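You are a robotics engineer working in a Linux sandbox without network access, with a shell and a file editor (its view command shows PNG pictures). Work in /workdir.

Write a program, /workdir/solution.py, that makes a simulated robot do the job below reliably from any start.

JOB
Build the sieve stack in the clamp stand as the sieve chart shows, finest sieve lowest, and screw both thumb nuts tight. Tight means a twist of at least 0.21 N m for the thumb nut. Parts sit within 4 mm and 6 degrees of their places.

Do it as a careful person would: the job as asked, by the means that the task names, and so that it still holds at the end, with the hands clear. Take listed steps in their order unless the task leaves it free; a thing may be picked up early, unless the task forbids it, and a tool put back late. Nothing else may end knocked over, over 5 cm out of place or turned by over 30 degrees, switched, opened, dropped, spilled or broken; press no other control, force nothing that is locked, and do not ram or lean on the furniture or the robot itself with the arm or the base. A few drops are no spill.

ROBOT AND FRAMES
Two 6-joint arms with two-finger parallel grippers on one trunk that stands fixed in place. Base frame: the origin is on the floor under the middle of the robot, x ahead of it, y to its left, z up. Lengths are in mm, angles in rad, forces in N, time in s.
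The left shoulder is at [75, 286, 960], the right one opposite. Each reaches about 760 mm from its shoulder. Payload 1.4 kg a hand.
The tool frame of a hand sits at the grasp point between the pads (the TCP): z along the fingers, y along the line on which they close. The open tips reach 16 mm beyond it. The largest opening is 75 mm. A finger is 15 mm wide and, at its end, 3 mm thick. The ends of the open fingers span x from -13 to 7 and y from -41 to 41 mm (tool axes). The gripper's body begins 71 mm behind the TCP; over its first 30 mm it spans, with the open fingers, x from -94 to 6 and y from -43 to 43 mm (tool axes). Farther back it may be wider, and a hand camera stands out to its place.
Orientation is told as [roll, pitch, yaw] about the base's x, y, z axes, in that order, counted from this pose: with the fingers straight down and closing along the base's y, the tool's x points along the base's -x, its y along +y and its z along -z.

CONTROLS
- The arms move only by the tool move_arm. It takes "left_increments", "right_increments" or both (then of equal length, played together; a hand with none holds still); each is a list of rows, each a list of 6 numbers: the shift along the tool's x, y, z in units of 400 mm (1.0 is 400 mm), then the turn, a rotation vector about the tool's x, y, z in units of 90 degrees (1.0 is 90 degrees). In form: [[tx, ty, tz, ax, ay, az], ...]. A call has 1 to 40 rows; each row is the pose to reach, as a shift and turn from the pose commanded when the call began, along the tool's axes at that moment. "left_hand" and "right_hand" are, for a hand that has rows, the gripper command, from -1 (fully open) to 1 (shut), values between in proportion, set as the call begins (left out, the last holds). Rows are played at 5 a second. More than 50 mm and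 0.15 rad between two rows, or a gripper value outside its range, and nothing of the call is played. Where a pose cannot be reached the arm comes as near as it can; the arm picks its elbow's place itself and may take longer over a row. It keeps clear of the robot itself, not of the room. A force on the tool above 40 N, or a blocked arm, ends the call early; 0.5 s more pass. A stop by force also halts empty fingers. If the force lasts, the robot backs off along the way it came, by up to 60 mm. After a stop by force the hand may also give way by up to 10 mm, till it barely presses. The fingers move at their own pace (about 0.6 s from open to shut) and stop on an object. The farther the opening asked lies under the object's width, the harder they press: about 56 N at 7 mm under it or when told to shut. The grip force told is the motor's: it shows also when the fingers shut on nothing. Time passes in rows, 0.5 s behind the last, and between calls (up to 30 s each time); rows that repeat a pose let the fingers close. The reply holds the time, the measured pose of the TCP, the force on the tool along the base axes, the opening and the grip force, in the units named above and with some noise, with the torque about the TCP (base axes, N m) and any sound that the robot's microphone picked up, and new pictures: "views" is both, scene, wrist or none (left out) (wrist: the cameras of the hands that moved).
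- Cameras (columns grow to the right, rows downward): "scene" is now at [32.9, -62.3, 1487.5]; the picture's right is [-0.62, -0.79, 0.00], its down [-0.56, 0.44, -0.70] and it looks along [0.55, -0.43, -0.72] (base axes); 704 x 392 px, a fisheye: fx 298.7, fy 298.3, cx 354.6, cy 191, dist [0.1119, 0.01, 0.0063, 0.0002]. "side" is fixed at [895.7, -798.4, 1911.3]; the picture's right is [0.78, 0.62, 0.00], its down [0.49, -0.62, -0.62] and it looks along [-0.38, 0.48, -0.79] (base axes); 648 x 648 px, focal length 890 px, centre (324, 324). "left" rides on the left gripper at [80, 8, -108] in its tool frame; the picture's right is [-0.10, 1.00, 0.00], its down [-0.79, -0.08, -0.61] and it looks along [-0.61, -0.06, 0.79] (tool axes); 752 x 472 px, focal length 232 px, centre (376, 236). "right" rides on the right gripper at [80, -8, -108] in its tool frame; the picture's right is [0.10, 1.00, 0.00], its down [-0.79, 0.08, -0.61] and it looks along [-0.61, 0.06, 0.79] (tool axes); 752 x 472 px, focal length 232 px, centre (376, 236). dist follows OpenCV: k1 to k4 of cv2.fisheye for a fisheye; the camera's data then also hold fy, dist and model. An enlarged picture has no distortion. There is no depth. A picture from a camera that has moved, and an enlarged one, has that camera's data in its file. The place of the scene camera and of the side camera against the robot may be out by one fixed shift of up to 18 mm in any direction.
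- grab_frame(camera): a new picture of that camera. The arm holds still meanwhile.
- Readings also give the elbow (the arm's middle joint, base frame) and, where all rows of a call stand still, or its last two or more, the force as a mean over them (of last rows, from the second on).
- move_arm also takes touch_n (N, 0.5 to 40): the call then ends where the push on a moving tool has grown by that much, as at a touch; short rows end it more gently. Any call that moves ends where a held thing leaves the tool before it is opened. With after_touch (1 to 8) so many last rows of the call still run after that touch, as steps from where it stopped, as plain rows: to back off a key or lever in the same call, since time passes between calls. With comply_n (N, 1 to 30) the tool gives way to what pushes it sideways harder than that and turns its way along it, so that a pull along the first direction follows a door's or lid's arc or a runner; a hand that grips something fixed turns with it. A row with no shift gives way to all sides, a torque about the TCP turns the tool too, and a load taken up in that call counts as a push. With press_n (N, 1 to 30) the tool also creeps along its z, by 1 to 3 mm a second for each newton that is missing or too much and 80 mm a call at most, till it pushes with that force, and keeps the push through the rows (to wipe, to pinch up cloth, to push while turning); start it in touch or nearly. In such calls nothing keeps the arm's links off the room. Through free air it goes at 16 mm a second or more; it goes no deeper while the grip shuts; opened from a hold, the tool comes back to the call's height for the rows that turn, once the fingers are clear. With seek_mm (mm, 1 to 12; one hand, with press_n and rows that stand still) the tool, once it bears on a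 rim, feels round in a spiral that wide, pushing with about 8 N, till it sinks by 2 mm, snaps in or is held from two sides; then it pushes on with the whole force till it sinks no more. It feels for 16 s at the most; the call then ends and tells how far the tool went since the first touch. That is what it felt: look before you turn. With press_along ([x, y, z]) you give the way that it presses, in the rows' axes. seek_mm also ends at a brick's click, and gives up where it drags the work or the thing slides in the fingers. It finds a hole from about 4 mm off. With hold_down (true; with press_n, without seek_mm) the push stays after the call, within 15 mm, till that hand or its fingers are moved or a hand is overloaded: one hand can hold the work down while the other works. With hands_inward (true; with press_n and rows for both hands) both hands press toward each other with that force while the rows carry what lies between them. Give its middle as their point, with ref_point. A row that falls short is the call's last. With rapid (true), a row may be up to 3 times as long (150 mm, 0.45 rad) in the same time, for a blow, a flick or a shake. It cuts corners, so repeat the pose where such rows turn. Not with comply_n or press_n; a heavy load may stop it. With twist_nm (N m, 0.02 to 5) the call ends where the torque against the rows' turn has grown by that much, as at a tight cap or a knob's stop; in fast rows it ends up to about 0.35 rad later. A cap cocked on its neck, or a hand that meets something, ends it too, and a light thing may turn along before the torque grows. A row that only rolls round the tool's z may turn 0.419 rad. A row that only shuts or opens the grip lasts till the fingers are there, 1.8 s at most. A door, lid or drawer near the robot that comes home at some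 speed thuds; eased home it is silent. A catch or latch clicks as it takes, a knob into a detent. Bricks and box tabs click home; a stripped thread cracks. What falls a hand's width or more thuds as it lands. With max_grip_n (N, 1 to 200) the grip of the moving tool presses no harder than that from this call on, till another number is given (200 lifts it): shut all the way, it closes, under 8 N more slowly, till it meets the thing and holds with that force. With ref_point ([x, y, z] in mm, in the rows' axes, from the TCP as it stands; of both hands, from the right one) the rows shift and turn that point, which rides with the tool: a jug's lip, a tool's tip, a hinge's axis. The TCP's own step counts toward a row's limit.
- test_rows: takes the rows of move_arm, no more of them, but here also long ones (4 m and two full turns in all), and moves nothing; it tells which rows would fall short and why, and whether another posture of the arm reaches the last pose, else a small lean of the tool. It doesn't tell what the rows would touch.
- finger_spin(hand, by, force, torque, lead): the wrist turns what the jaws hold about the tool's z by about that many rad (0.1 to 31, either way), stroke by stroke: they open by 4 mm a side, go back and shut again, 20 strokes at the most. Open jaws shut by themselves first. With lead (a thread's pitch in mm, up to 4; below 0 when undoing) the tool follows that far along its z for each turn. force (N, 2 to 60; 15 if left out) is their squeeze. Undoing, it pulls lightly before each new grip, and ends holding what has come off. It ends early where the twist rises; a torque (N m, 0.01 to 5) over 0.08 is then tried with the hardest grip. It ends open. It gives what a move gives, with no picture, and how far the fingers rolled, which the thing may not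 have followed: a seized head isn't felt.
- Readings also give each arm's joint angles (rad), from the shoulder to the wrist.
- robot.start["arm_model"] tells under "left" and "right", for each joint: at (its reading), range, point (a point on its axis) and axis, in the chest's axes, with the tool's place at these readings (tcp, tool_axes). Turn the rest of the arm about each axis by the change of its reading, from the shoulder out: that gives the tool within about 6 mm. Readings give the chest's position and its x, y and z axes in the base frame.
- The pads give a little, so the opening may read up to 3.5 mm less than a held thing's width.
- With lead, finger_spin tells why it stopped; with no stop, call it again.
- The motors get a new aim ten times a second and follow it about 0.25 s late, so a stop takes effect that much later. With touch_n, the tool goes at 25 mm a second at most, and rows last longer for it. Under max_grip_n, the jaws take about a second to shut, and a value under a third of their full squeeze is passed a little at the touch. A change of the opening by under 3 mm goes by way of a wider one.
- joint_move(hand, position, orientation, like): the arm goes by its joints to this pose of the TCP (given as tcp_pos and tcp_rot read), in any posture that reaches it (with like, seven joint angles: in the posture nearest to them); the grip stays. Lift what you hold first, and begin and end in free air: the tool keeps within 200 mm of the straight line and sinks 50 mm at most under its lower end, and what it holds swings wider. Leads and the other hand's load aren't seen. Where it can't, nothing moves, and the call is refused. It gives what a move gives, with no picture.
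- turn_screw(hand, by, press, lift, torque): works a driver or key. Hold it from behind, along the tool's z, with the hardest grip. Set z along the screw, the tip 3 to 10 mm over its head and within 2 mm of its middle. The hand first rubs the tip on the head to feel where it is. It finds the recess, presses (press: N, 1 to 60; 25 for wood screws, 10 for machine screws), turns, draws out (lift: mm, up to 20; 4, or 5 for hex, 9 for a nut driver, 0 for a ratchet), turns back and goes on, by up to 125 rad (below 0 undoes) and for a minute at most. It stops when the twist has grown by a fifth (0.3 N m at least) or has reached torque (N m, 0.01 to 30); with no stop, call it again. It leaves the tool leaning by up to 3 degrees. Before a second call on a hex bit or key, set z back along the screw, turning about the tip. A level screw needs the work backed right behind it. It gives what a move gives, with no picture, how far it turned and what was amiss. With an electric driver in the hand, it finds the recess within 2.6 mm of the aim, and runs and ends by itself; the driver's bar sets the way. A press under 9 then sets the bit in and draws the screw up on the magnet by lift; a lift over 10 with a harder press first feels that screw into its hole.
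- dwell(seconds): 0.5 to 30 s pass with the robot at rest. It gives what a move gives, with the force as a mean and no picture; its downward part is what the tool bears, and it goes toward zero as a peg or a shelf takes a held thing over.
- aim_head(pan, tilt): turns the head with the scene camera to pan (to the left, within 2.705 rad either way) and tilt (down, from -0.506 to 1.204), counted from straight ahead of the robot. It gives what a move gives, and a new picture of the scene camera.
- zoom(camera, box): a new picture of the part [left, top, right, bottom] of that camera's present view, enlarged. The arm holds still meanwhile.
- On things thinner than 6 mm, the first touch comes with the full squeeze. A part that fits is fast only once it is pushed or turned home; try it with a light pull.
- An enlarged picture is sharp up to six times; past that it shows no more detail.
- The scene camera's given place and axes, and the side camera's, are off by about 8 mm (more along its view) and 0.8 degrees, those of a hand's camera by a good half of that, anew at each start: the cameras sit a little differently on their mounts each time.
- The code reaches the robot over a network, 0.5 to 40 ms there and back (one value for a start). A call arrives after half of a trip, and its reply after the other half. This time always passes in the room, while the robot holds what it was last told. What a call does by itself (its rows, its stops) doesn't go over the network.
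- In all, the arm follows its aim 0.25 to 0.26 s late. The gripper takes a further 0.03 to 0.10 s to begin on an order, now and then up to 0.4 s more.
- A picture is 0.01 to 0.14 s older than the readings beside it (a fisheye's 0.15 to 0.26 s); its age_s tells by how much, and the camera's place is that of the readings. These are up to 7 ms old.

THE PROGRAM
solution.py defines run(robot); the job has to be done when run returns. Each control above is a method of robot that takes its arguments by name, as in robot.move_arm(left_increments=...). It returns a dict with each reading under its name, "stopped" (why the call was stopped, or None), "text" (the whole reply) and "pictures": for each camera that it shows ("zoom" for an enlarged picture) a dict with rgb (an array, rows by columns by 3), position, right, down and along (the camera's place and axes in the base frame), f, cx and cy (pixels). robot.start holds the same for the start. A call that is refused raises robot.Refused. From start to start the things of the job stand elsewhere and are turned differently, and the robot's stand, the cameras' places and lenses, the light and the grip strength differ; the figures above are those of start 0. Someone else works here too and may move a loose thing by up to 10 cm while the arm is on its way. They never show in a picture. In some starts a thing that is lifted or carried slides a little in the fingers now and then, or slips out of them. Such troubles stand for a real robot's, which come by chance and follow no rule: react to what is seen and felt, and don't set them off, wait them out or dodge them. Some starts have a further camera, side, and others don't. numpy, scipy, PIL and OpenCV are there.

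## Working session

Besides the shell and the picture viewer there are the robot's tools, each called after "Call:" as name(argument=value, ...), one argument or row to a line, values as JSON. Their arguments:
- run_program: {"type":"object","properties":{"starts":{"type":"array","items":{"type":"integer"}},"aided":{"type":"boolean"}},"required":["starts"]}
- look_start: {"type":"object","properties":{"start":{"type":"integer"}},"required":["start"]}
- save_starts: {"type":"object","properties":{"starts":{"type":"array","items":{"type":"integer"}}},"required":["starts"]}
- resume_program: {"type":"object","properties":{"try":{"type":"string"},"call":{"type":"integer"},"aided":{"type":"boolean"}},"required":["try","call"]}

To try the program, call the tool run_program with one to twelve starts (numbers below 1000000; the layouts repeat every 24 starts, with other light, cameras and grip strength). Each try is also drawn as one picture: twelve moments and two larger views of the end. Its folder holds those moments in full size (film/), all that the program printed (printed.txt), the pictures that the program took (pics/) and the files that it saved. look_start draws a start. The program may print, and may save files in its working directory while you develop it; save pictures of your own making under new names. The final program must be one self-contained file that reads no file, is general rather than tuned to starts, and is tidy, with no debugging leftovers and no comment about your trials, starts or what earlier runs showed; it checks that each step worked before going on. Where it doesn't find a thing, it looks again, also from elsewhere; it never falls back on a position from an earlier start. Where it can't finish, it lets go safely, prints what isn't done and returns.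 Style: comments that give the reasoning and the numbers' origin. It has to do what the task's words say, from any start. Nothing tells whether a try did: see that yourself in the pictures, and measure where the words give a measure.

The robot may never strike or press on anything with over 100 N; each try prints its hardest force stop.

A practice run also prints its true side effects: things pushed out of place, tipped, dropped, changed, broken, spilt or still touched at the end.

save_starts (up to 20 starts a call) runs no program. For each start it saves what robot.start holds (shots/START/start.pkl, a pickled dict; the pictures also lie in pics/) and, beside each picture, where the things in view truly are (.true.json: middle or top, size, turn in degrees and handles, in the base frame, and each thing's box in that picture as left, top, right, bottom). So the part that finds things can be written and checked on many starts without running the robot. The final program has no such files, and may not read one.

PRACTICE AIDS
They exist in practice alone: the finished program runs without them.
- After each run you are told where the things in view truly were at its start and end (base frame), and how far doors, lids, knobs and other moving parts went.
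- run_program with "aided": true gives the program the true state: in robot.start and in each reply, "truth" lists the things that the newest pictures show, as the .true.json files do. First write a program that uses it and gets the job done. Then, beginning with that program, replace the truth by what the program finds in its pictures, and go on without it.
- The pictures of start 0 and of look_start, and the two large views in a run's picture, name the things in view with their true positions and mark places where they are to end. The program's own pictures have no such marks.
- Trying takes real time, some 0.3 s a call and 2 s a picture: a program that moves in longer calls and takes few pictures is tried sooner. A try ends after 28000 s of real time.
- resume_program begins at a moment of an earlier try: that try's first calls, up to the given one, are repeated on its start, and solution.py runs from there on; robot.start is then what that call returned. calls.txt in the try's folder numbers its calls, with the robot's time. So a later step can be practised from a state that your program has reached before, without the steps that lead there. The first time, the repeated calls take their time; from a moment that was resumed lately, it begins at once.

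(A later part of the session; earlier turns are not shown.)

```bash
cd /workdir && ls && wc -l src/*.py && cat dev/b.sh
```

```text
__pycache__
data
dev
mont.py
pics
runs
shots
solution.py
src
src_old1
src_old2
src_old3
src_old4
src_old5
src_old6
src_old7
src_old8
src_old9
start0
    88 src/a_base.py
   196 src/b_shapes.py
   204 src/c_vision.py
   210 src/d_survey.py
   333 src/e_arm.py
   139 src/f_plan.py
   525 src/g_job.py
   236 src/h_nuts.py
    54 src/i_run.py
  1985 total
#!/bin/bash
# dev/b.sh MAIN [RUN CALL]: builds a development solution.py
cd /workdir; { cat src/*.py dev/harness.py; if [ -n "$2" ]; then echo "RESUME = ('$2', $3)"; else echo "RESUME = None"; fi; cat dev/$1.py; } > solution.py; python3 -m py_compile solution.py
```

```bash
cd /workdir && export OMP_NUM_THREADS=1 OPENBLAS_NUM_THREADS=1 && (timeout 500 python3 dev/mock.py 1 0 3 12 | tail -15)
```

```text
0 [ 565. -140.] r38 r38 r38 r42 r38 r38 r38 r38 r38 bar:l92/-10/-90:4 r38 r46 r38 r46 r~62..-55 r~67..-40 r~62..-55 | 565 calls 29s {}
3 [465.  60.] l44 l44 r38 l38 l38 r38 l38 r38 r38 r82 r38 l40 r38 r48 r~87..-30 l~17..-100 r~87..-30 | 574 calls 34s {}
12 [615.  10.] l46 l48<18 r52<20 l52<19 l52<17 2 m:r52/10/16:5<16 4 m:l52/-10/-20:5<14 r38 lid:l52/-21/-24:3<13 bar:l52/-58/-30:-1<17 bar:l92/-30/-90:0 sle:r52/26/26:-2<16 sle:l52/-19/-22:0<16 nut:r52/-1/26:-1<16 r38 nut:l52/-21/-22:0<16 r~62..-30 l~22..-75 r~67..-30 | 667 calls 83s {}
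```

```bash
cd /workdir && cat src/a_base.py src/e_arm.py
```

```text
"""Build the sieve stack in the clamp stand and tighten both thumb nuts.

The head camera finds the parts. Every grip and every fit is then guided by the
camera of the working hand, since the arm's readings are further off (some mm,
2 to 6 degrees) than the fits allow (1.5 to 2.5 mm). Lengths are in mm, angles
in rad, and a pose is a pair (position, axes as the columns of a matrix).
"""
import contextlib
import functools
import itertools
from collections import Counter, namedtuple

import cv2
import numpy as np
from scipy.optimize import linear_sum_assignment
from scipy.spatial import ConvexHull
from scipy.spatial.transform import Rotation

DEG = np.pi / 180
X, Y, Z = np.eye(3)
LEVEL = np.eye(3)
FINGERS_DOWN = np.diag([-1.0, 1.0, -1.0])


class Trouble(Exception):
    """A step did not work; the text says what was seen or felt."""


def turn(vector):
    return Rotation.from_rotvec(vector).as_matrix()


def turn_vector(axes):
    return Rotation.from_matrix(axes).as_rotvec()


def turn_onto(a, b):
    """The smallest rotation that takes the unit vector a onto b."""
    axis = np.cross(a, b)
    return turn(unit(axis) * np.arctan2(norm(axis), a @ b))


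def norm(v):
    return np.linalg.norm(v, axis=-1)


def unit(v):
    return v / (norm(v)[..., None] + 1e-12)


def at_most(v, length):
    return min(norm(v), length) * unit(v)


def flat(v):
    return v * (1, 1, 0)


def bearing(v):
    return np.arctan2(v[1], v[0])


def ahead(yaw):
    return np.array([np.cos(yaw), np.sin(yaw), 0.0])


def wrap(angle, period=2 * np.pi):
    return (angle + period / 2) % period - period / 2


def lean(axes):
    return np.arccos(np.clip(axes[2, 2], -1, 1))


def compose(a, b):
    """Pose b, given in the frame of pose a, in the frame that a is given in."""
    return a[0] + a[1] @ b[0], a[1] @ b[1]


def inverse(pose):
    return -pose[1].T @ pose[0], pose[1].T


def hand_axes(yaw, tilt):
    """Tool axes with the fingers leaning by tilt from straight down toward yaw."""
    return turn(Z * yaw) @ turn(-Y * tilt) @ FINGERS_DOWN


# ---------------------------------------------------------------------------
# The arms: reach, clearance, moves and the hand's camera.
# ---------------------------------------------------------------------------

# Link lengths from robot.start["arm_model"]: the first joint's place, then the
# offset to the shoulder, upper arm, cranked forearm, wrist, hand, and the TCP
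# beside the hand's axis.
ARM_BASE = np.array([60.0, 300.0, 960.0])
SHOULDER, UPPER_ARM, FOREARM, CRANK = 20.0, 264.0, np.hypot(245, 60), np.arctan2(60, 245)
WRIST, HAND, TCP_ASIDE = 73.95, 166.4, 44.0
# The joints' ranges, less 0.03 for the lead of the commands. The
# elbow stays open enough for the wrist to pass the shoulder.
LOWEST = np.array([-2.5, -1.53, CRANK, -1.536, -1.536, -2.06])
HIGHEST = np.array([2.5, 2.06, 2.9, 1.536, 1.536, 2.06])
# Friction holds each joint this far behind its command, whichever way it goes.
STICKING = np.array([0.001, 0.0055, 0.0015, 0.013, 0.009, 0.009])
MOST_SAG = STICKING + 0.01
STIFFNESS = np.array([400, 400, 400, 13, 13, 8.5])  # N m a rad, from how the joints yield under a known force
WIDEST = 75.0
# Posts (x, y, top, radius) that cover the trunk's beam and the arms' feet on it.
TRUNK = np.array([(0, y, 850, 158) for y in range(-360, 361, 60)] + [(60, y, 1020, 52) for y in (-300, 300)])


def posture(base, pose):
    """The six joint angles for a pose, and how many mm more the arm could stretch.
    Toward a pose that is too far, the arm reaches with its elbow still bent by 0.2."""
    position, axes = pose
    wrist = position - HAND * axes[:, 2] - TCP_ASIDE * axes[:, 0] - base
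    out = unit(flat(wrist))
    across = np.cross(Z, out)
    link = unit(axes[:, 2] - (axes[:, 2] @ across) * across)
    x, z = (wrist - WRIST * link) @ out - SHOULDER, (wrist - WRIST * link)[2]
    bend = np.arccos(np.clip((x * x + z * z - UPPER_ARM ** 2 - FOREARM ** 2) / (2 * UPPER_ARM * FOREARM), -1, 0.98))
    lift = np.arctan2(x, z) - np.arctan2(FOREARM * np.sin(bend), UPPER_ARM + FOREARM * np.cos(bend))
    unrolled = np.cross(across, link)
    joints = [bearing(out), lift, bend + CRANK, wrap(np.arctan2(link @ out, link[2]) - lift - bend - CRANK),
              np.arcsin(np.clip(axes[:, 2] @ across, -1, 1)),
              np.arctan2(np.cross(unrolled, axes[:, 0]) @ axes[:, 2], unrolled @ axes[:, 0])]
    return np.array(joints), UPPER_ARM + FOREARM - np.hypot(x, z)


def links(base, joints):
    """For six joint angles: the places of the elbow and of both wrist joints, and the hand's pose."""
    swing, lift, elbow, pitch, sideways, roll = joints
    out, across = ahead(swing), ahead(swing + 90 * DEG)
    ways = np.array([np.sin(a) * out + np.cos(a) * Z for a in (lift, lift + elbow - CRANK, lift + elbow + pitch)])
    places = base + SHOULDER * out + np.cumsum(ways * [[UPPER_ARM], [FOREARM], [WRIST]], 0)
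    unrolled, along = np.cross(across, ways[2]), np.cos(sideways) * ways[2] + np.sin(sideways) * across
    axes = turn(along * roll) @ np.c_[unrolled, np.cross(along, unrolled), along]
    return places, (places[2] + axes @ (TCP_ASIDE, 0, HAND), axes)


def reach_margin(base, pose):
    """How far a pose lies inside the arm's range, in 0.01 rad. A nearly stretched arm
    is unsteady, so a mm of stretch counts for less, and a folded elbow for more."""
    joints, stretch = posture(base, pose)
    return min(0.7 * stretch, *100 * np.delete(joints - LOWEST, 2), *(100, 100, 250, 100, 100, 100) * (HIGHEST - joints))


@functools.cache
def hand_balls(side, gap):
    """Balls (x, y, z, radius) in the tool frame that cover the hand; the camera comes first."""
    balls = [(92, 9 * side, -122, 15)] + [(x, side * x / 10, -126, 8) for x in range(0, 80, 12)]
    balls += [(x, y, -86, 15) for x in (-79, -55, -33, -9) for y in (-28, 0, 28)]
    balls += [(-TCP_ASIDE, 0, -130, 42)]
    backs, depths, thicknesses = np.array(FINGER[4:0:-1]).T
    for z in range(-65, 17, 9):
        back, thick = np.interp(z, depths, backs), np.interp(z, depths, thicknesses)
        balls += [(x, s * (gap / 2 + y), z, 0.5) for x in np.linspace(back, 7, int(2.7 - back / 10))
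                  for y in (0, thick) for s in (-1, 1)]
    return np.array(balls)


def motor_balls(joints):
    """Balls in the tool frame that cover the motor on the back of
    the wrist, which is 56 mm square and ends 100 mm from its axis."""
    centres = np.array(list(itertools.product((-45, -65, -85), (-14, 14), (-14, 14))))
    centres = centres @ turn(-X * joints[4]) @ turn(Z * joints[5]) - (TCP_ASIDE, 0, HAND)
    return np.c_[centres, np.full(len(centres), 18)]


def between(a, b, step=20.0, angle=0.1):
    """Evenly spaced poses after a, up to b."""
    rotation = turn_vector(b[1] @ a[1].T)
    n = int(max(norm(b[0] - a[0]) / step, norm(rotation) / angle)) + 1
    return [(a[0] + (b[0] - a[0]) * k / n, turn(rotation * k / n) @ a[1]) for k in range(1, n + 1)]


def moved(pose, shift):
    return pose[0] + shift, pose[1]


def heading(axes):
    """The yaw of a hand."""
    return bearing(np.cross(axes[:, 1], Z))


class Arm:
    """One arm with its hand and camera. Poses are in the frame in which the parts were
    found; the readings differ from it by offset and skew, which the camera keeps up to date."""

    def __init__(self, robot, name):
        self.robot, self.name, self.other = robot, name, None
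        self.side = 1 if name == "left" else -1
        self.base = ARM_BASE * (1, self.side, 1)
        self.offset, self.skew = np.zeros(3), LEVEL
        self.sag = np.zeros(6)  # how far weight holds each joint off its command
        self.mount, self.calibrated = (np.zeros(3), LEVEL), False
        self.held = self.hold = None  # the part in the hand, and its pose in the tool frame
        self.openings = None  # the one that frees that part, and the one that holds it
        self.taken_at = None  # where that part stood, and the offset and skew there
        self.tilts_tried = []  # on the part that is to be fitted next
        self.free_height = 0.0  # the hand must rise to this before it may go anywhere else
        self.read(robot.start)
        self.aim = self.reading
        self.camera = View.of(robot.start["pictures"][name], inverse(self.reading))

    def read(self, reply):
        self.reading = (np.array(reply[self.name + "_tcp_pos"], float),
                        Rotation.from_euler("xyz", reply[self.name + "_tcp_rot"]).as_matrix() @ FINGERS_DOWN)
        self.gap = reply[self.name + "_finger_gap"]
        self.torque = reply[self.name + "_wrist_torque"][2]

    @property
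    def pose(self):
        return self.reading[0] - self.offset, self.skew @ self.reading[1]

    def as_read(self, pose):
        return pose[0] + self.offset, self.skew.T @ pose[1]

    def joints(self, pose):
        return np.clip(posture(self.base, self.as_read(pose))[0], LOWEST, HIGHEST)

    def reach(self, poses):
        return min(reach_margin(self.base, self.as_read(pose)) for pose in poses)

    def carrying(self, pose):
        """The hand's pose that holds the load at this one."""
        return compose(pose, inverse(self.hold))

    def leaning(self, pose):
        """The axes with which the load can be held at this pose. The arm is unsteady in the last 18 mm of
        its stretch, so there the load leans back by up to 4 degrees, which each rim and rod still takes."""
        for angle in np.arange(5) * DEG:
            axes = pose[1] @ turn(-angle * Y)
            if posture(self.base, self.as_read(self.carrying((pose[0], axes))))[1] > 18:
                break
        return axes

    def clearances(self, poses, gap, posts, bench, load=None):
        """For each pose, how far the arm and its load (shape, hold) stay from the posts
        and the trunk, and the camera, which hangs under a tilted hand, from the bench."""
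        posts = np.r_[posts, TRUNK - (*self.offset, 0)]
        balls = hand_balls(self.side, round(gap))
        if load:
            rim = [(*compose(load[1], (x * X + y * Y + radius * ahead(a), LEVEL))[0], 2)
                   for x, y, radius, _ in load[0].posts for a in np.arange(0, 2 * np.pi, 8 / radius)]
            balls = np.r_[balls, rim]
        found = []
        for pose in poses:
            joints = self.joints(pose)
            hand = np.r_[balls, motor_balls(joints)]
            elbow, *wrist = links(self.base - self.offset, joints)[0]
            at = np.r_[pose[0] + hand[:, :3] @ pose[1].T, wrist, np.linspace(wrist[0], elbow, 5)[1:3]]
            radii = np.r_[hand[:, 3], [52] * 4]  # wrist and forearm are up to 90 mm thick
            aside = norm(at[:, None, :2] - posts[:, :2]) - posts[:, 3]
            over = at[:, None, 2] - posts[:, 2]
            apart = np.where((aside > 0) & (over > 0), np.hypot(aside, over), np.maximum(aside, over))
            found.append((apart - radii[:, None]).min(initial=at[0, 2] - radii[0] - bench))
        return np.array(found)

    def play(self, aims, opening=None, **options):
        """Command these poses, one a row."""
        if opening is not None:
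            options[self.name + "_hand"] = 1 - 2 * opening / WIDEST
        aims = [aim for a, b in itertools.pairwise([self.aim, *aims]) for aim in between(a, b, 48, 0.145)]
        for first in range(0, len(aims), 40):
            steps = [compose(inverse(self.aim), aim) for aim in aims[first:first + 40]]
            options[self.name + "_increments"] = [np.r_[shift / 400, turn_vector(axes) / (90 * DEG)].tolist()
                                                  for shift, axes in steps]
            reply = self.robot.move_arm(**options)
            # After a stop both arms take the pose that they are in as their command, and swing back to it.
            cut_short = reply["stopped"] or any("out of reach" in key for key in reply)
            self.read(self.robot.dwell(seconds=1) if cut_short else reply)
            self.aim = self.reading if cut_short else aims[first + len(steps) - 1]
            if reply["stopped"]:
                self.other.read(reply)
                self.other.aim = self.other.reading
                if "left the tool" in reply["stopped"]:
                    self.held = None
                    raise Trouble(f"the {self.name} hand has lost its hold")
                raise Trouble(f"the {self.name} arm was stopped ({reply['stopped']})")

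    def move(self, *poses, step=12.0):
        """Go through these poses in straight lines, step mm a row. Left alone, friction and weight would
        put the hand up to 10 mm off, so each joint's command leads by what they take from it."""
        path = [self.pose]
        for pose in poses:
            path += between(path[-1], pose, step)
        joints = np.array([self.joints(pose) for pose in path])
        commands = joints[1:] + self.sag + STICKING * np.tanh(np.diff(joints, axis=0) / 0.0015)
        aims = [links(self.base, command)[1] for command in commands]
        self.play(aims + aims[-1:])
        # The sag is learnt in small steps, so that a hand that meets something does not come to press on it.
        sag = self.sag + 0.4 * np.clip(joints[-1] - self.joints(self.pose), -0.006, 0.006)
        self.sag = np.clip(sag, -MOST_SAG, MOST_SAG)
        # More than that shows that a stop has left the robot with another command than was thought.
        error = compose(inverse(aims[-1]), links(self.base, commands[-1] + self.sag - sag)[1])
        self.aim = compose(self.aim, error)
        if norm(self.pose[0] - poses[-1][0]) > 25:
            raise Trouble(f"the {self.name} arm falls short")

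    def pressing(self, aim, force):
        """The command that makes a hand which is held at aim push with this force."""
        joints = posture(self.base, aim)[0]
        levers = np.array([links(self.base, joints + 1e-3 * one)[1][0] - aim[0] for one in np.eye(6)])
        return links(self.base, np.clip(joints + levers @ force / STIFFNESS, LOWEST, HIGHEST))[1]

    def set_opening(self, opening, force=200):
        self.play([self.aim], opening, max_grip_n=force)

    def holding(self):
        """Whether something still keeps the fingers from the opening that they were told."""
        if self.held and abs(self.gap - self.openings[1]) < 2.5:
            self.held = None
        return self.held is not None

    def settle(self, goal, aside=1.0, up=2.0, tries=4):
        """Bring the hand within these distances of goal; each move scatters by about 0.6 mm."""
        for _ in range(tries):
            lack = goal[0] - self.pose[0]
            if norm(lack[:2]) < aside and abs(lack[2]) < up and norm(turn_vector(goal[1] @ self.pose[1].T)) < 1.2 * DEG:
                break
            self.move(goal)

    def rise(self):
        self.settle(moved(self.pose, max(0, self.free_height - self.pose[0][2]) * Z), 5, 6, 2)

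    def lower(self, goal):
        """Sink to goal in steps of 6 mm. Where the hand stays 6 mm
        behind, it presses with about 4 N; it then eases off and stops."""
        for pose in between(moved(goal, (self.pose[0] - goal[0]) * Z), goal, 6):
            self.move(pose)
            if (self.pose[0] - pose[0])[2] > 6:
                return self.move(self.pose)

    def route(self, goal, posts, bench):
        """Poses that lead to goal: straight if that is free, else drawn back or lifted on the way."""
        start = self.pose
        load = self.held and (self.held.shape, self.hold)

        high = max(start[0][2], goal[0][2])
        middle = between(start, goal, norm(goal[0] - start[0]) * 0.6 + 1e-6, 9)[0]
        if self.reach([middle]) < 5:  # the wrist must go the long way round
            middle = middle[0], links(self.base, (self.joints(start) + self.joints(goal)) / 2)[1][1]
        routes = [[goal], [moved(start, (high - start[0][2]) * Z), moved(goal, (high - goal[0][2]) * Z), goal]]
        for back, up, home in itertools.product((0, 50, 100, 150, 200, -50), (0, 40, 80), (self.base, -1e4 * X)):
            a, b, c = (moved(pose, up * Z + back * unit(flat(home - pose[0]))) for pose in (start, middle, goal))
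            routes += [[b, goal], [a, goal], [c, goal], [a, c, goal]]
        # 25 mm of room are wanted, less only near an end that has less itself.
        at_ends = self.clearances([start, goal], self.gap, posts, bench, load)
        best, most = None, -np.inf
        for route in routes:
            poses = [p for a, b in itertools.pairwise([start, *route]) for p in between(a, b, 15)]
            if self.reach(poses) > min(3, self.reach([start, goal]) - 1):
                room = self.clearances(poses, self.gap, posts, bench, load)
                distances = norm(np.array([[position - start[0], position - goal[0]] for position, _ in poses]))
                spare = (room - (at_ends - 3 + 0.15 * distances).min(1, initial=25)).min()
                if spare > most and room.min() > min(6, at_ends.min() - 4):
                    best, most = route, spare
                if most > 0:
                    break
        if best is None or self.reach([goal]) < 0:
            raise Trouble(f"the {self.name} arm has no free way")
        return best

    def outline(self, shape, pose):
        """Points on the edges that a shape would show to the camera."""
        return pose[0] + shape.edges(pose, self.camera_pose()[0])[0] @ pose[1].T

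    def view(self, points, margin):
        """An enlarged picture that shows these points, as far as the camera can, with margin mm around them."""
        to_camera = compose(self.mount, inverse(self.pose))
        points = to_camera[0] + points @ to_camera[1].T
        points = points[self.camera.shows(self.camera.pixels(points))]
        if not len(points):
            raise Trouble(f"the {self.name} hand's camera looks past its work")
        pixels = self.camera.pixels(points)
        size = np.array(self.camera.rgb.shape[1::-1])
        border = margin * self.camera.f / ((points - self.camera.eye) @ self.camera.axes[:, 2:])
        low, high = np.maximum((pixels - border).min(0), 0), np.minimum((pixels + border).max(0), size)
        half = size / 2 * np.clip(((high - low) / size).max(), 1 / 6, 0.98)
        middle = np.clip((low + high) / 2, half + 1, size - half - 1)
        box = np.r_[middle - half, middle + half].round().astype(int).tolist()
        picture = self.robot.zoom(camera=self.name, box=box)["pictures"]["zoom"]
        view = View.of(picture)
        # The picture's own camera pose is the freshest reading of the arm.
        self.reading = compose((view.eye, view.axes), inverse((self.camera.eye, self.camera.axes)))
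        view.eye, view.axes = self.camera_pose()
        return view

    def camera_pose(self):
        return compose(compose(self.pose, inverse(self.mount)), (self.camera.eye, self.camera.axes))

    def calibrate_camera(self):
        """The camera sits up to 15 mm from where it is told; the open fingertips show where.
        Where they do not stand out, the hand is turned to put something else behind them."""
        self.set_opening(WIDEST)
        best = 0.6
        for yaw in (0, -30, 60, -90):
            if yaw:
                self.move((self.pose[0], turn(Z * yaw * DEG * self.side) @ self.pose[1]))
            tips = self.pose[0] + np.array([(7, 45, 16), (-18, -45, -12)]) @ self.pose[1].T
            fit = locate(self.view(tips, 20), FINGERTIPS, self.pose, 20, 0.5 * DEG, 0.5 * DEG)
            if fit.support > best:
                self.mount = compose(self.mount, compose(inverse(self.pose), fit.pose))
                best, self.calibrated = fit.support, True
            if best > 0.75:
                break
        if not self.calibrated:
            raise Trouble(f"the {self.name} hand's camera does not make out its fingertips")

    def in_the_way(self):
        """What rides with the hand and hides things from its camera."""
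        load = [(self.held.shape, compose(self.pose, self.hold))] if self.held else []
        return [(gripper(self.gap), self.pose)] + load

    def correct(self, seen, true):
        """Take it that a thing seen at one pose truly has the other: the hand is off by as much."""
        position, axes = compose(compose(true, inverse(seen)), self.pose)
        self.offset, self.skew = self.reading[0] - position, axes @ self.reading[1].T
```

```bash
cd /workdir && sed -n 1,290p src/g_job.py
```

```text
# ---------------------------------------------------------------------------
# Building the stack.
# ---------------------------------------------------------------------------

# Each part's seat in the stand's frame, in the chart's order.
SEATS = ([(name, (PLATE_TOP + level * PITCH) * Z) for level, name in enumerate(BANDS)]
         + [("lid", LID_SEAT * Z), ("bar", BAR_SEAT * Z)]
         + [(name, x * X + z * Z) for name, z in (("sleeve", SLEEVE_SEAT), ("nut", THREAD_START))
            for x in (-ROD_X, ROD_X)])

# How far over its seat a part is still engaged with what is under it.
ENGAGED = {SIEVE: SPIGOT, LID: SPIGOT, BAR: ROD_TOP - BAR_SEAT, SLEEVE: ROD_TOP - SLEEVE_SEAT,
           NUT: ROD_TOP - THREAD_START}
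PLAY = 0.8  # about this far a fitted part can slide on the one under it


class Job:
    """What is known of the bench, and the steps that fit the parts."""

    def __init__(self, robot):
        self.robot = robot
        self.arms = left, right = Arm(robot, "left"), Arm(robot, "right")
        left.other, right.other = right, left
        self.working = None  # the arm that is not parked
        self.bench = None
        self.stand = None  # its shape grows with each part that is fitted
        self.at_stand = {}  # each arm's offset and skew when it last saw the stand
        self.to_fit = list(SEATS)
        self.fitted = []  # the parts on their seats, with poses in the stand's frame
        self.riders = []  # those of them that count to the stand's shape
        self.loose = []
        self.last_left = None  # a part where it was last brought, in the stand's frame
        self.empty = []  # places where a hand has looked in vain for the part that is due
        self.troubled = False  # whether the present step has failed before
        self.spots = []  # where the parts stood at first, the sieves first: places that surely are bench

    # -- getting about --

    def posts(self, without=None):
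        return posts_of(self.known(without))

    def facing(self):
        """The heading that goes in between the rods."""
        return wrap(bearing(self.stand.pose[1][:, 1]), np.pi)

    def travel(self, arm, goal):
        if self.working not in (None, arm):
            self.park(self.working)
        self.working, arm.free_height = arm, 0
        arm.move(*arm.route(goal, self.posts(), self.bench or 0), step=25)

    def park(self, arm):
        """Beside the shoulder, out of the head camera's view and of the other arm's way."""
        pose = np.array([170, 450 * arm.side, 1000]) - arm.offset, hand_axes(54 * DEG * arm.side, 0)
        self.travel(arm, pose)
        self.working = None

    def park_all(self):
        for arm in self.arms:
            self.park(arm)

    def back_out(self):
        """After a step has failed: lift the hand free, and put its load back where it was taken."""
        arm = self.working
        if arm:
            arm.rise()
            if arm.holding():
                pose, arm.offset, arm.skew = arm.taken_at
                self.set_down(arm, pose)

    # -- looking --

    def head_tiles(self, pan):
        """Enlarged pictures of the bench; 130 px of the fisheye are about 350 mm there."""
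        picture = self.robot.aim_head(pan=pan, tilt=0.95)["pictures"]["scene"]
        tiles = []
        for x, y in itertools.product((380, 600), (300, 40, -220, -480)):
            middle = np.clip(fisheye_pixel(picture, np.array([x, y, BENCH_HEIGHTS.mean()])), 66,
                             np.array(picture["rgb"].shape[1::-1]) - 66)
            box = np.r_[middle - 65, middle + 65].astype(int).tolist()
            tiles.append(View.of(self.robot.zoom(camera="scene", box=box)["pictures"]["zoom"]))
        return tiles

    def survey(self):
        """Find the stand and all parts that are not yet fitted, and let each hand find the stand."""
        self.park_all()
        for pan in (-0.12, 0.15, -0.4):
            tiles = self.head_tiles(pan)
            self.bench = self.bench if self.stand else bench_height(tiles)
            for seen in find_parts(tiles, self.bench, ["stand"], []):
                # With its x always to the left, each seat stays the same from look to look.
                self.stand = Part("stand", STAND, standing(seen.pose[0], bearing(seen.pose[1][:, 0]) % np.pi))
            if self.stand:
                break
        else:
            raise Trouble("the stand is not to be seen")
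        self.assemble()
        self.loose = find_parts(tiles, self.bench, [name for name, _ in self.to_fit], [self.stand, *self.empty])
        self.spots = self.spots or [p.pose[0] for p in self.loose]
        looks = [tiles]
        for arm in self.arms:
            if not arm.calibrated:
                arm.calibrate_camera()
            self.meet_stand(arm)
            if self.last_left and not any(map(self.on_stand, self.loose)):
                self.look_where_left(arm)
            if self.missing():
                looks.append(self.look_from_hand(arm))
        if self.to_fit and self.to_fit[0][0] in self.missing():
            self.look_for_fallen(self.to_fit[0][0], looks)

    def known(self, without=None):
        return [p for p in [self.stand, *self.loose, *self.empty] if p and p is not without]

    def missing(self):
        return list((Counter(name for name, _ in self.to_fit) - Counter(p.name for p in self.loose)).elements())

    def assemble(self, without=None):
        self.riders = [part for part in self.fitted if part is not without]
        self.stand.shape = STAND
        for part in self.riders:
            self.stand.shape = self.stand.shape.joined(part.shape, part.pose[0], PLAY)

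    def meet_stand(self, arm):
        """A look at the whole stand, from so far that no error of the arm matters; if need be, from several sides."""
        arm.offset, arm.skew = np.zeros(3), LEVEL
        poses = [(self.stand.pose[0] - 150 * ahead(yaw) + 150 * Z, hand_axes(yaw, 50 * DEG))
                 for yaw in -arm.side * np.array([0, 20, 40]) * DEG]
        for pose in sorted(poses, key=lambda pose: -min(arm.reach([pose]), 15)):
            self.travel(arm, pose)
            with contextlib.suppress(Trouble):
                self.sight_stand(arm, 45, angle=9 * DEG)
                self.sight_stand(arm, 10, angle=3 * DEG)
                return
            arm.offset, arm.skew = np.zeros(3), LEVEL
        raise Trouble(f"the {arm.name} hand's camera does not find the stand from any side")

    def look_where_left(self, arm):
        """The part that was brought last may be on the stand. If there
        then is one too many of its kind, the least clear one was a mistake."""
        part = Part(self.last_left.name, self.last_left.shape, compose(self.stand.pose, self.last_left.pose))
        if self.sight_on_stand(arm, part):
            surplus = part.name not in self.missing()
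            self.loose.append(part)
            if surplus:
                self.loose.remove(min((p for p in self.loose if p.name == part.name), key=lambda p: p.support))

    def look_from_hand(self, arm):
        """Look for the missing parts from beside the stand, past what may hide them from the head."""
        beside = self.stand.pose[0] + 150 * arm.side * Y
        self.travel(arm, (beside - 130 * X + 160 * Z, hand_axes(0, 10 * DEG)))
        self.sight_stand(arm, 30)
        tiles = [arm.view(beside + [(x, y, 0)], 90) for x, y in itertools.product((-100, 80), (-110, 110))]
        self.loose += find_parts(tiles, self.bench, self.missing(), self.known())
        return tiles

    def look_for_fallen(self, name, looks):
        """A part that is not seen standing may lie on its side. A hand
        will look closer, so even a faint likeness is worth noting."""
        shape = SHAPES[name]
        fits = [find_fallen(tiles, self.bench, shape, self.known()) for tiles in looks]
        fit = max(fits, key=lambda fit: fit.support)
        if fit.support > SPOTTED - 0.06:
            self.loose.append(Part(name, shape, fit.pose, fit.support))
        else:
            self.empty = []

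    def hiding(self, arm, part):
        """What may hide a part from the hand's camera."""
        return arm.in_the_way() + [(p.shape, p.pose) for p in self.known(part)
                                   if norm(flat(p.pose[0] - part.pose[0])) < 150]

    def sight_rest(self, part):
        """Look from close over a part on the bench which way up it lies."""
        place = flat(part.pose[0]) + self.bench * Z
        over = End(place + 2 * HOVER * Z, None, [(0, 0)], self.posts(part) + (0, 0, 0, 15))
        way = plan_carry(self.arms, NUT, over, over, self.bench, np.arange(0, 51, 5) * DEG)
        try:
            self.travel(way.arm, compose(standing(over.position, way.pick_yaw), grip_on(NUT, way.tilt)))
            way.arm.set_opening(WIDEST)
            view = way.arm.view(place + [(0, 0, 10)], 25 + WAISTS[part.shape][1])
            fit = find_fallen([view], self.bench, part.shape, self.known(part), self.hiding(way.arm, part))
            if fit.support < SPOTTED:
                raise Trouble(f"what looked like the {part.name} is something else")
        except Trouble:
            # The place is passed over, but only for a while, as the hand may be wrong too.
            self.empty = [*self.empty[-2:], Part("nothing", Shape([], 1.0, [(0, 0, 12, 8)]), (place, LEVEL))]
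            raise
        part.pose = fit.pose

    def sight_part(self, arm, part, reach, find=locate_widening):
        """Look at a loose part and bring the hand's pose and the part's into agreement. Standing on the
        bench it is level, so any lean is the hand's; otherwise it may lean by 7 degrees more than was thought."""
        view = arm.view(arm.outline(part.shape, part.pose), reach + 3)
        level = not self.on_stand(part) and not part.fallen()
        fit = find(view, part.shape, part.pose, reach, (2.5 if level or part.shape is BAR else 7) * DEG,
                   (1 + reach / 8) * DEG * (part.shape is BAR), self.hiding(arm, part))
        if fit.support < chance_support(part.shape):
            raise Trouble(f"the {part.name} is not where it was seen before")
        # The height and up to 12 mm sideways are the arm's error; more means that the part lies elsewhere.
        shift = flat(fit.pose[0] - part.pose[0])
        part.pose = moved(part.pose, shift - at_most(shift, 12))
        if part.shape is BAR:
            part.pose = standing(part.pose[0], bearing(fit.pose[1][:, 0]))
        arm.correct(fit.pose if level else (fit.pose[0], part.pose[1]), part.pose)

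    def sight_stand(self, arm, reach, seat=None, angle=1.5 * DEG):
        """Look at the stand, all of it or the level of one seat. Corrects the hand's
        pose by the stand, notes where its parts have slid to, and returns the picture."""
        stand = self.stand
        points = arm.outline(stand.shape, stand.pose)
        if seat:
            points = points[np.abs(points[:, 2] - seat[0][2] + 10) < 55]
        if arm.held:
            points = np.r_[points, arm.outline(arm.held.shape, compose(arm.pose, arm.hold))]
        others, bands = self.hiding(arm, stand), [part.name for part in self.riders if part.shape is SIEVE]
        for _ in range(2):  # in the first picture the hand may still have been swinging
            view = arm.view(points, reach)
            fit = locate_widening(view, stand.shape, stand.pose, reach, angle, angle, others)
            if levels := levels_off(view, fit.pose, bands):
                fit = locate(view, stand.shape, compose(fit.pose, (levels * PITCH * Z, LEVEL)), 6, angle, angle, others)
            # A stack's lettering and many rims lend chance some more support.
            if fit.support > chance_support(STAND) + 0.04 * len(bands[:3]):
                break
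        else:
            raise Trouble(f"the {arm.name} hand's camera does not find the stand")
        arm.correct(fit.pose, stand.pose)
        view.eye, view.axes = arm.camera_pose()
        self.at_stand[arm] = arm.offset, arm.skew
        if fit.support > SURE:
            for number, part in enumerate(self.riders, len(STAND.bodies)):
                stand.shape.places[number] += fit.slides[number]
                part.pose = moved(part.pose, fit.slides[number])
        return view

    def sight_load(self, arm, reach, view=None):
        """See how the part lies in the fingers; it may have slid since the last look."""
        part, guess = arm.held, compose(arm.pose, arm.hold)
        if not arm.holding():
            raise Trouble(f"the {part.name} is not in the fingers, which read {arm.gap:.0f} mm")
        # Size tells distance, and only a close-up gives the size of a small part well enough.
        if not view or part.shape in (SLEEVE, NUT):
            view = arm.view(arm.outline(part.shape, guess), reach + 6)
        fit = locate_widening(view, part.shape, guess, reach, reach * DEG, reach / 3 * DEG * (part.shape is BAR),
                              [(gripper(arm.gap), arm.pose), (self.stand.shape, self.stand.pose)])
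        if fit.support < chance_support(part.shape):
            raise Trouble(f"the {part.name} does not lie in the fingers as it was taken")
        if part.shape is SLEEVE:
            # Black between black fingers, it hardly shows its size. Its middle keeps the distance that it had.
            seen, known = (pose[0] + 8 * pose[1][:, 2] - view.eye for pose in (fit.pose, guess))
            fit.pose = moved(fit.pose, norm(known) * unit(seen) - seen)
        arm.hold = compose(inverse(arm.pose), fit.pose)

    def sight_fit(self, arm, seat):
        """How far the held part is from its seat: the bar at the worse of its holes, all else at its axis."""
        holes = np.outer((-ROD_X, ROD_X) if arm.held.shape is BAR else 0, X)
        self.sight_load(arm, 3, self.sight_stand(arm, 7, seat))
        position, axes = compose(arm.pose, arm.hold)
        misses = position - seat[0] + holes @ (axes - seat[1]).T
        return max(flat(misses), key=norm) + misses[:, 2].max() * Z

    def sight_on_stand(self, arm, part):
        """Whether a part that was left on the stand is there, or surely seen to have stuck
        on its way down. It is given the pose in which it is seen."""
        tilt, yaw = (3 * DEG, 3 * DEG) if part.shape is BAR else (7 * DEG, 0)
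        view = self.sight_stand(arm, 12, part.pose)
        for up in np.arange(0, ENGAGED[part.shape], 10):
            fit = locate(view, part.shape, moved(part.pose, up * Z), 6, tilt, yaw, self.hiding(arm, part))
            if fit.support > (SURE if up else chance_support(part.shape)):
                part.pose, part.support = fit.pose, fit.support
                return True
        return False

    # -- carrying --

    def pick(self, carry, part):
        carry.arm.tilts_tried.append(carry.tilt)
        part.pose = standing(part.pose[0], carry.pick_yaw)
        # A level hand comes in along the bar, from beyond its end, and sees it from below.
        approach = -1.8 * ahead(carry.pick_yaw) if carry.tilt in LEVEL_TILTS else Z
        self.take(carry.arm, part, grip_on(part.shape, carry.tilt), approach, GRIPS[part.shape][:2])

    def take(self, arm, part, grip, approach, openings):
        """Come from this direction to grip, the hand's pose in the part's frame, and lift the part."""
        def before(distance):
            return moved(compose(part.pose, grip), distance * approach)

        def glance():
            # So near, the hand may hide and shade the part; the look before is then good to 2 mm.
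            with contextlib.suppress(Trouble):
```

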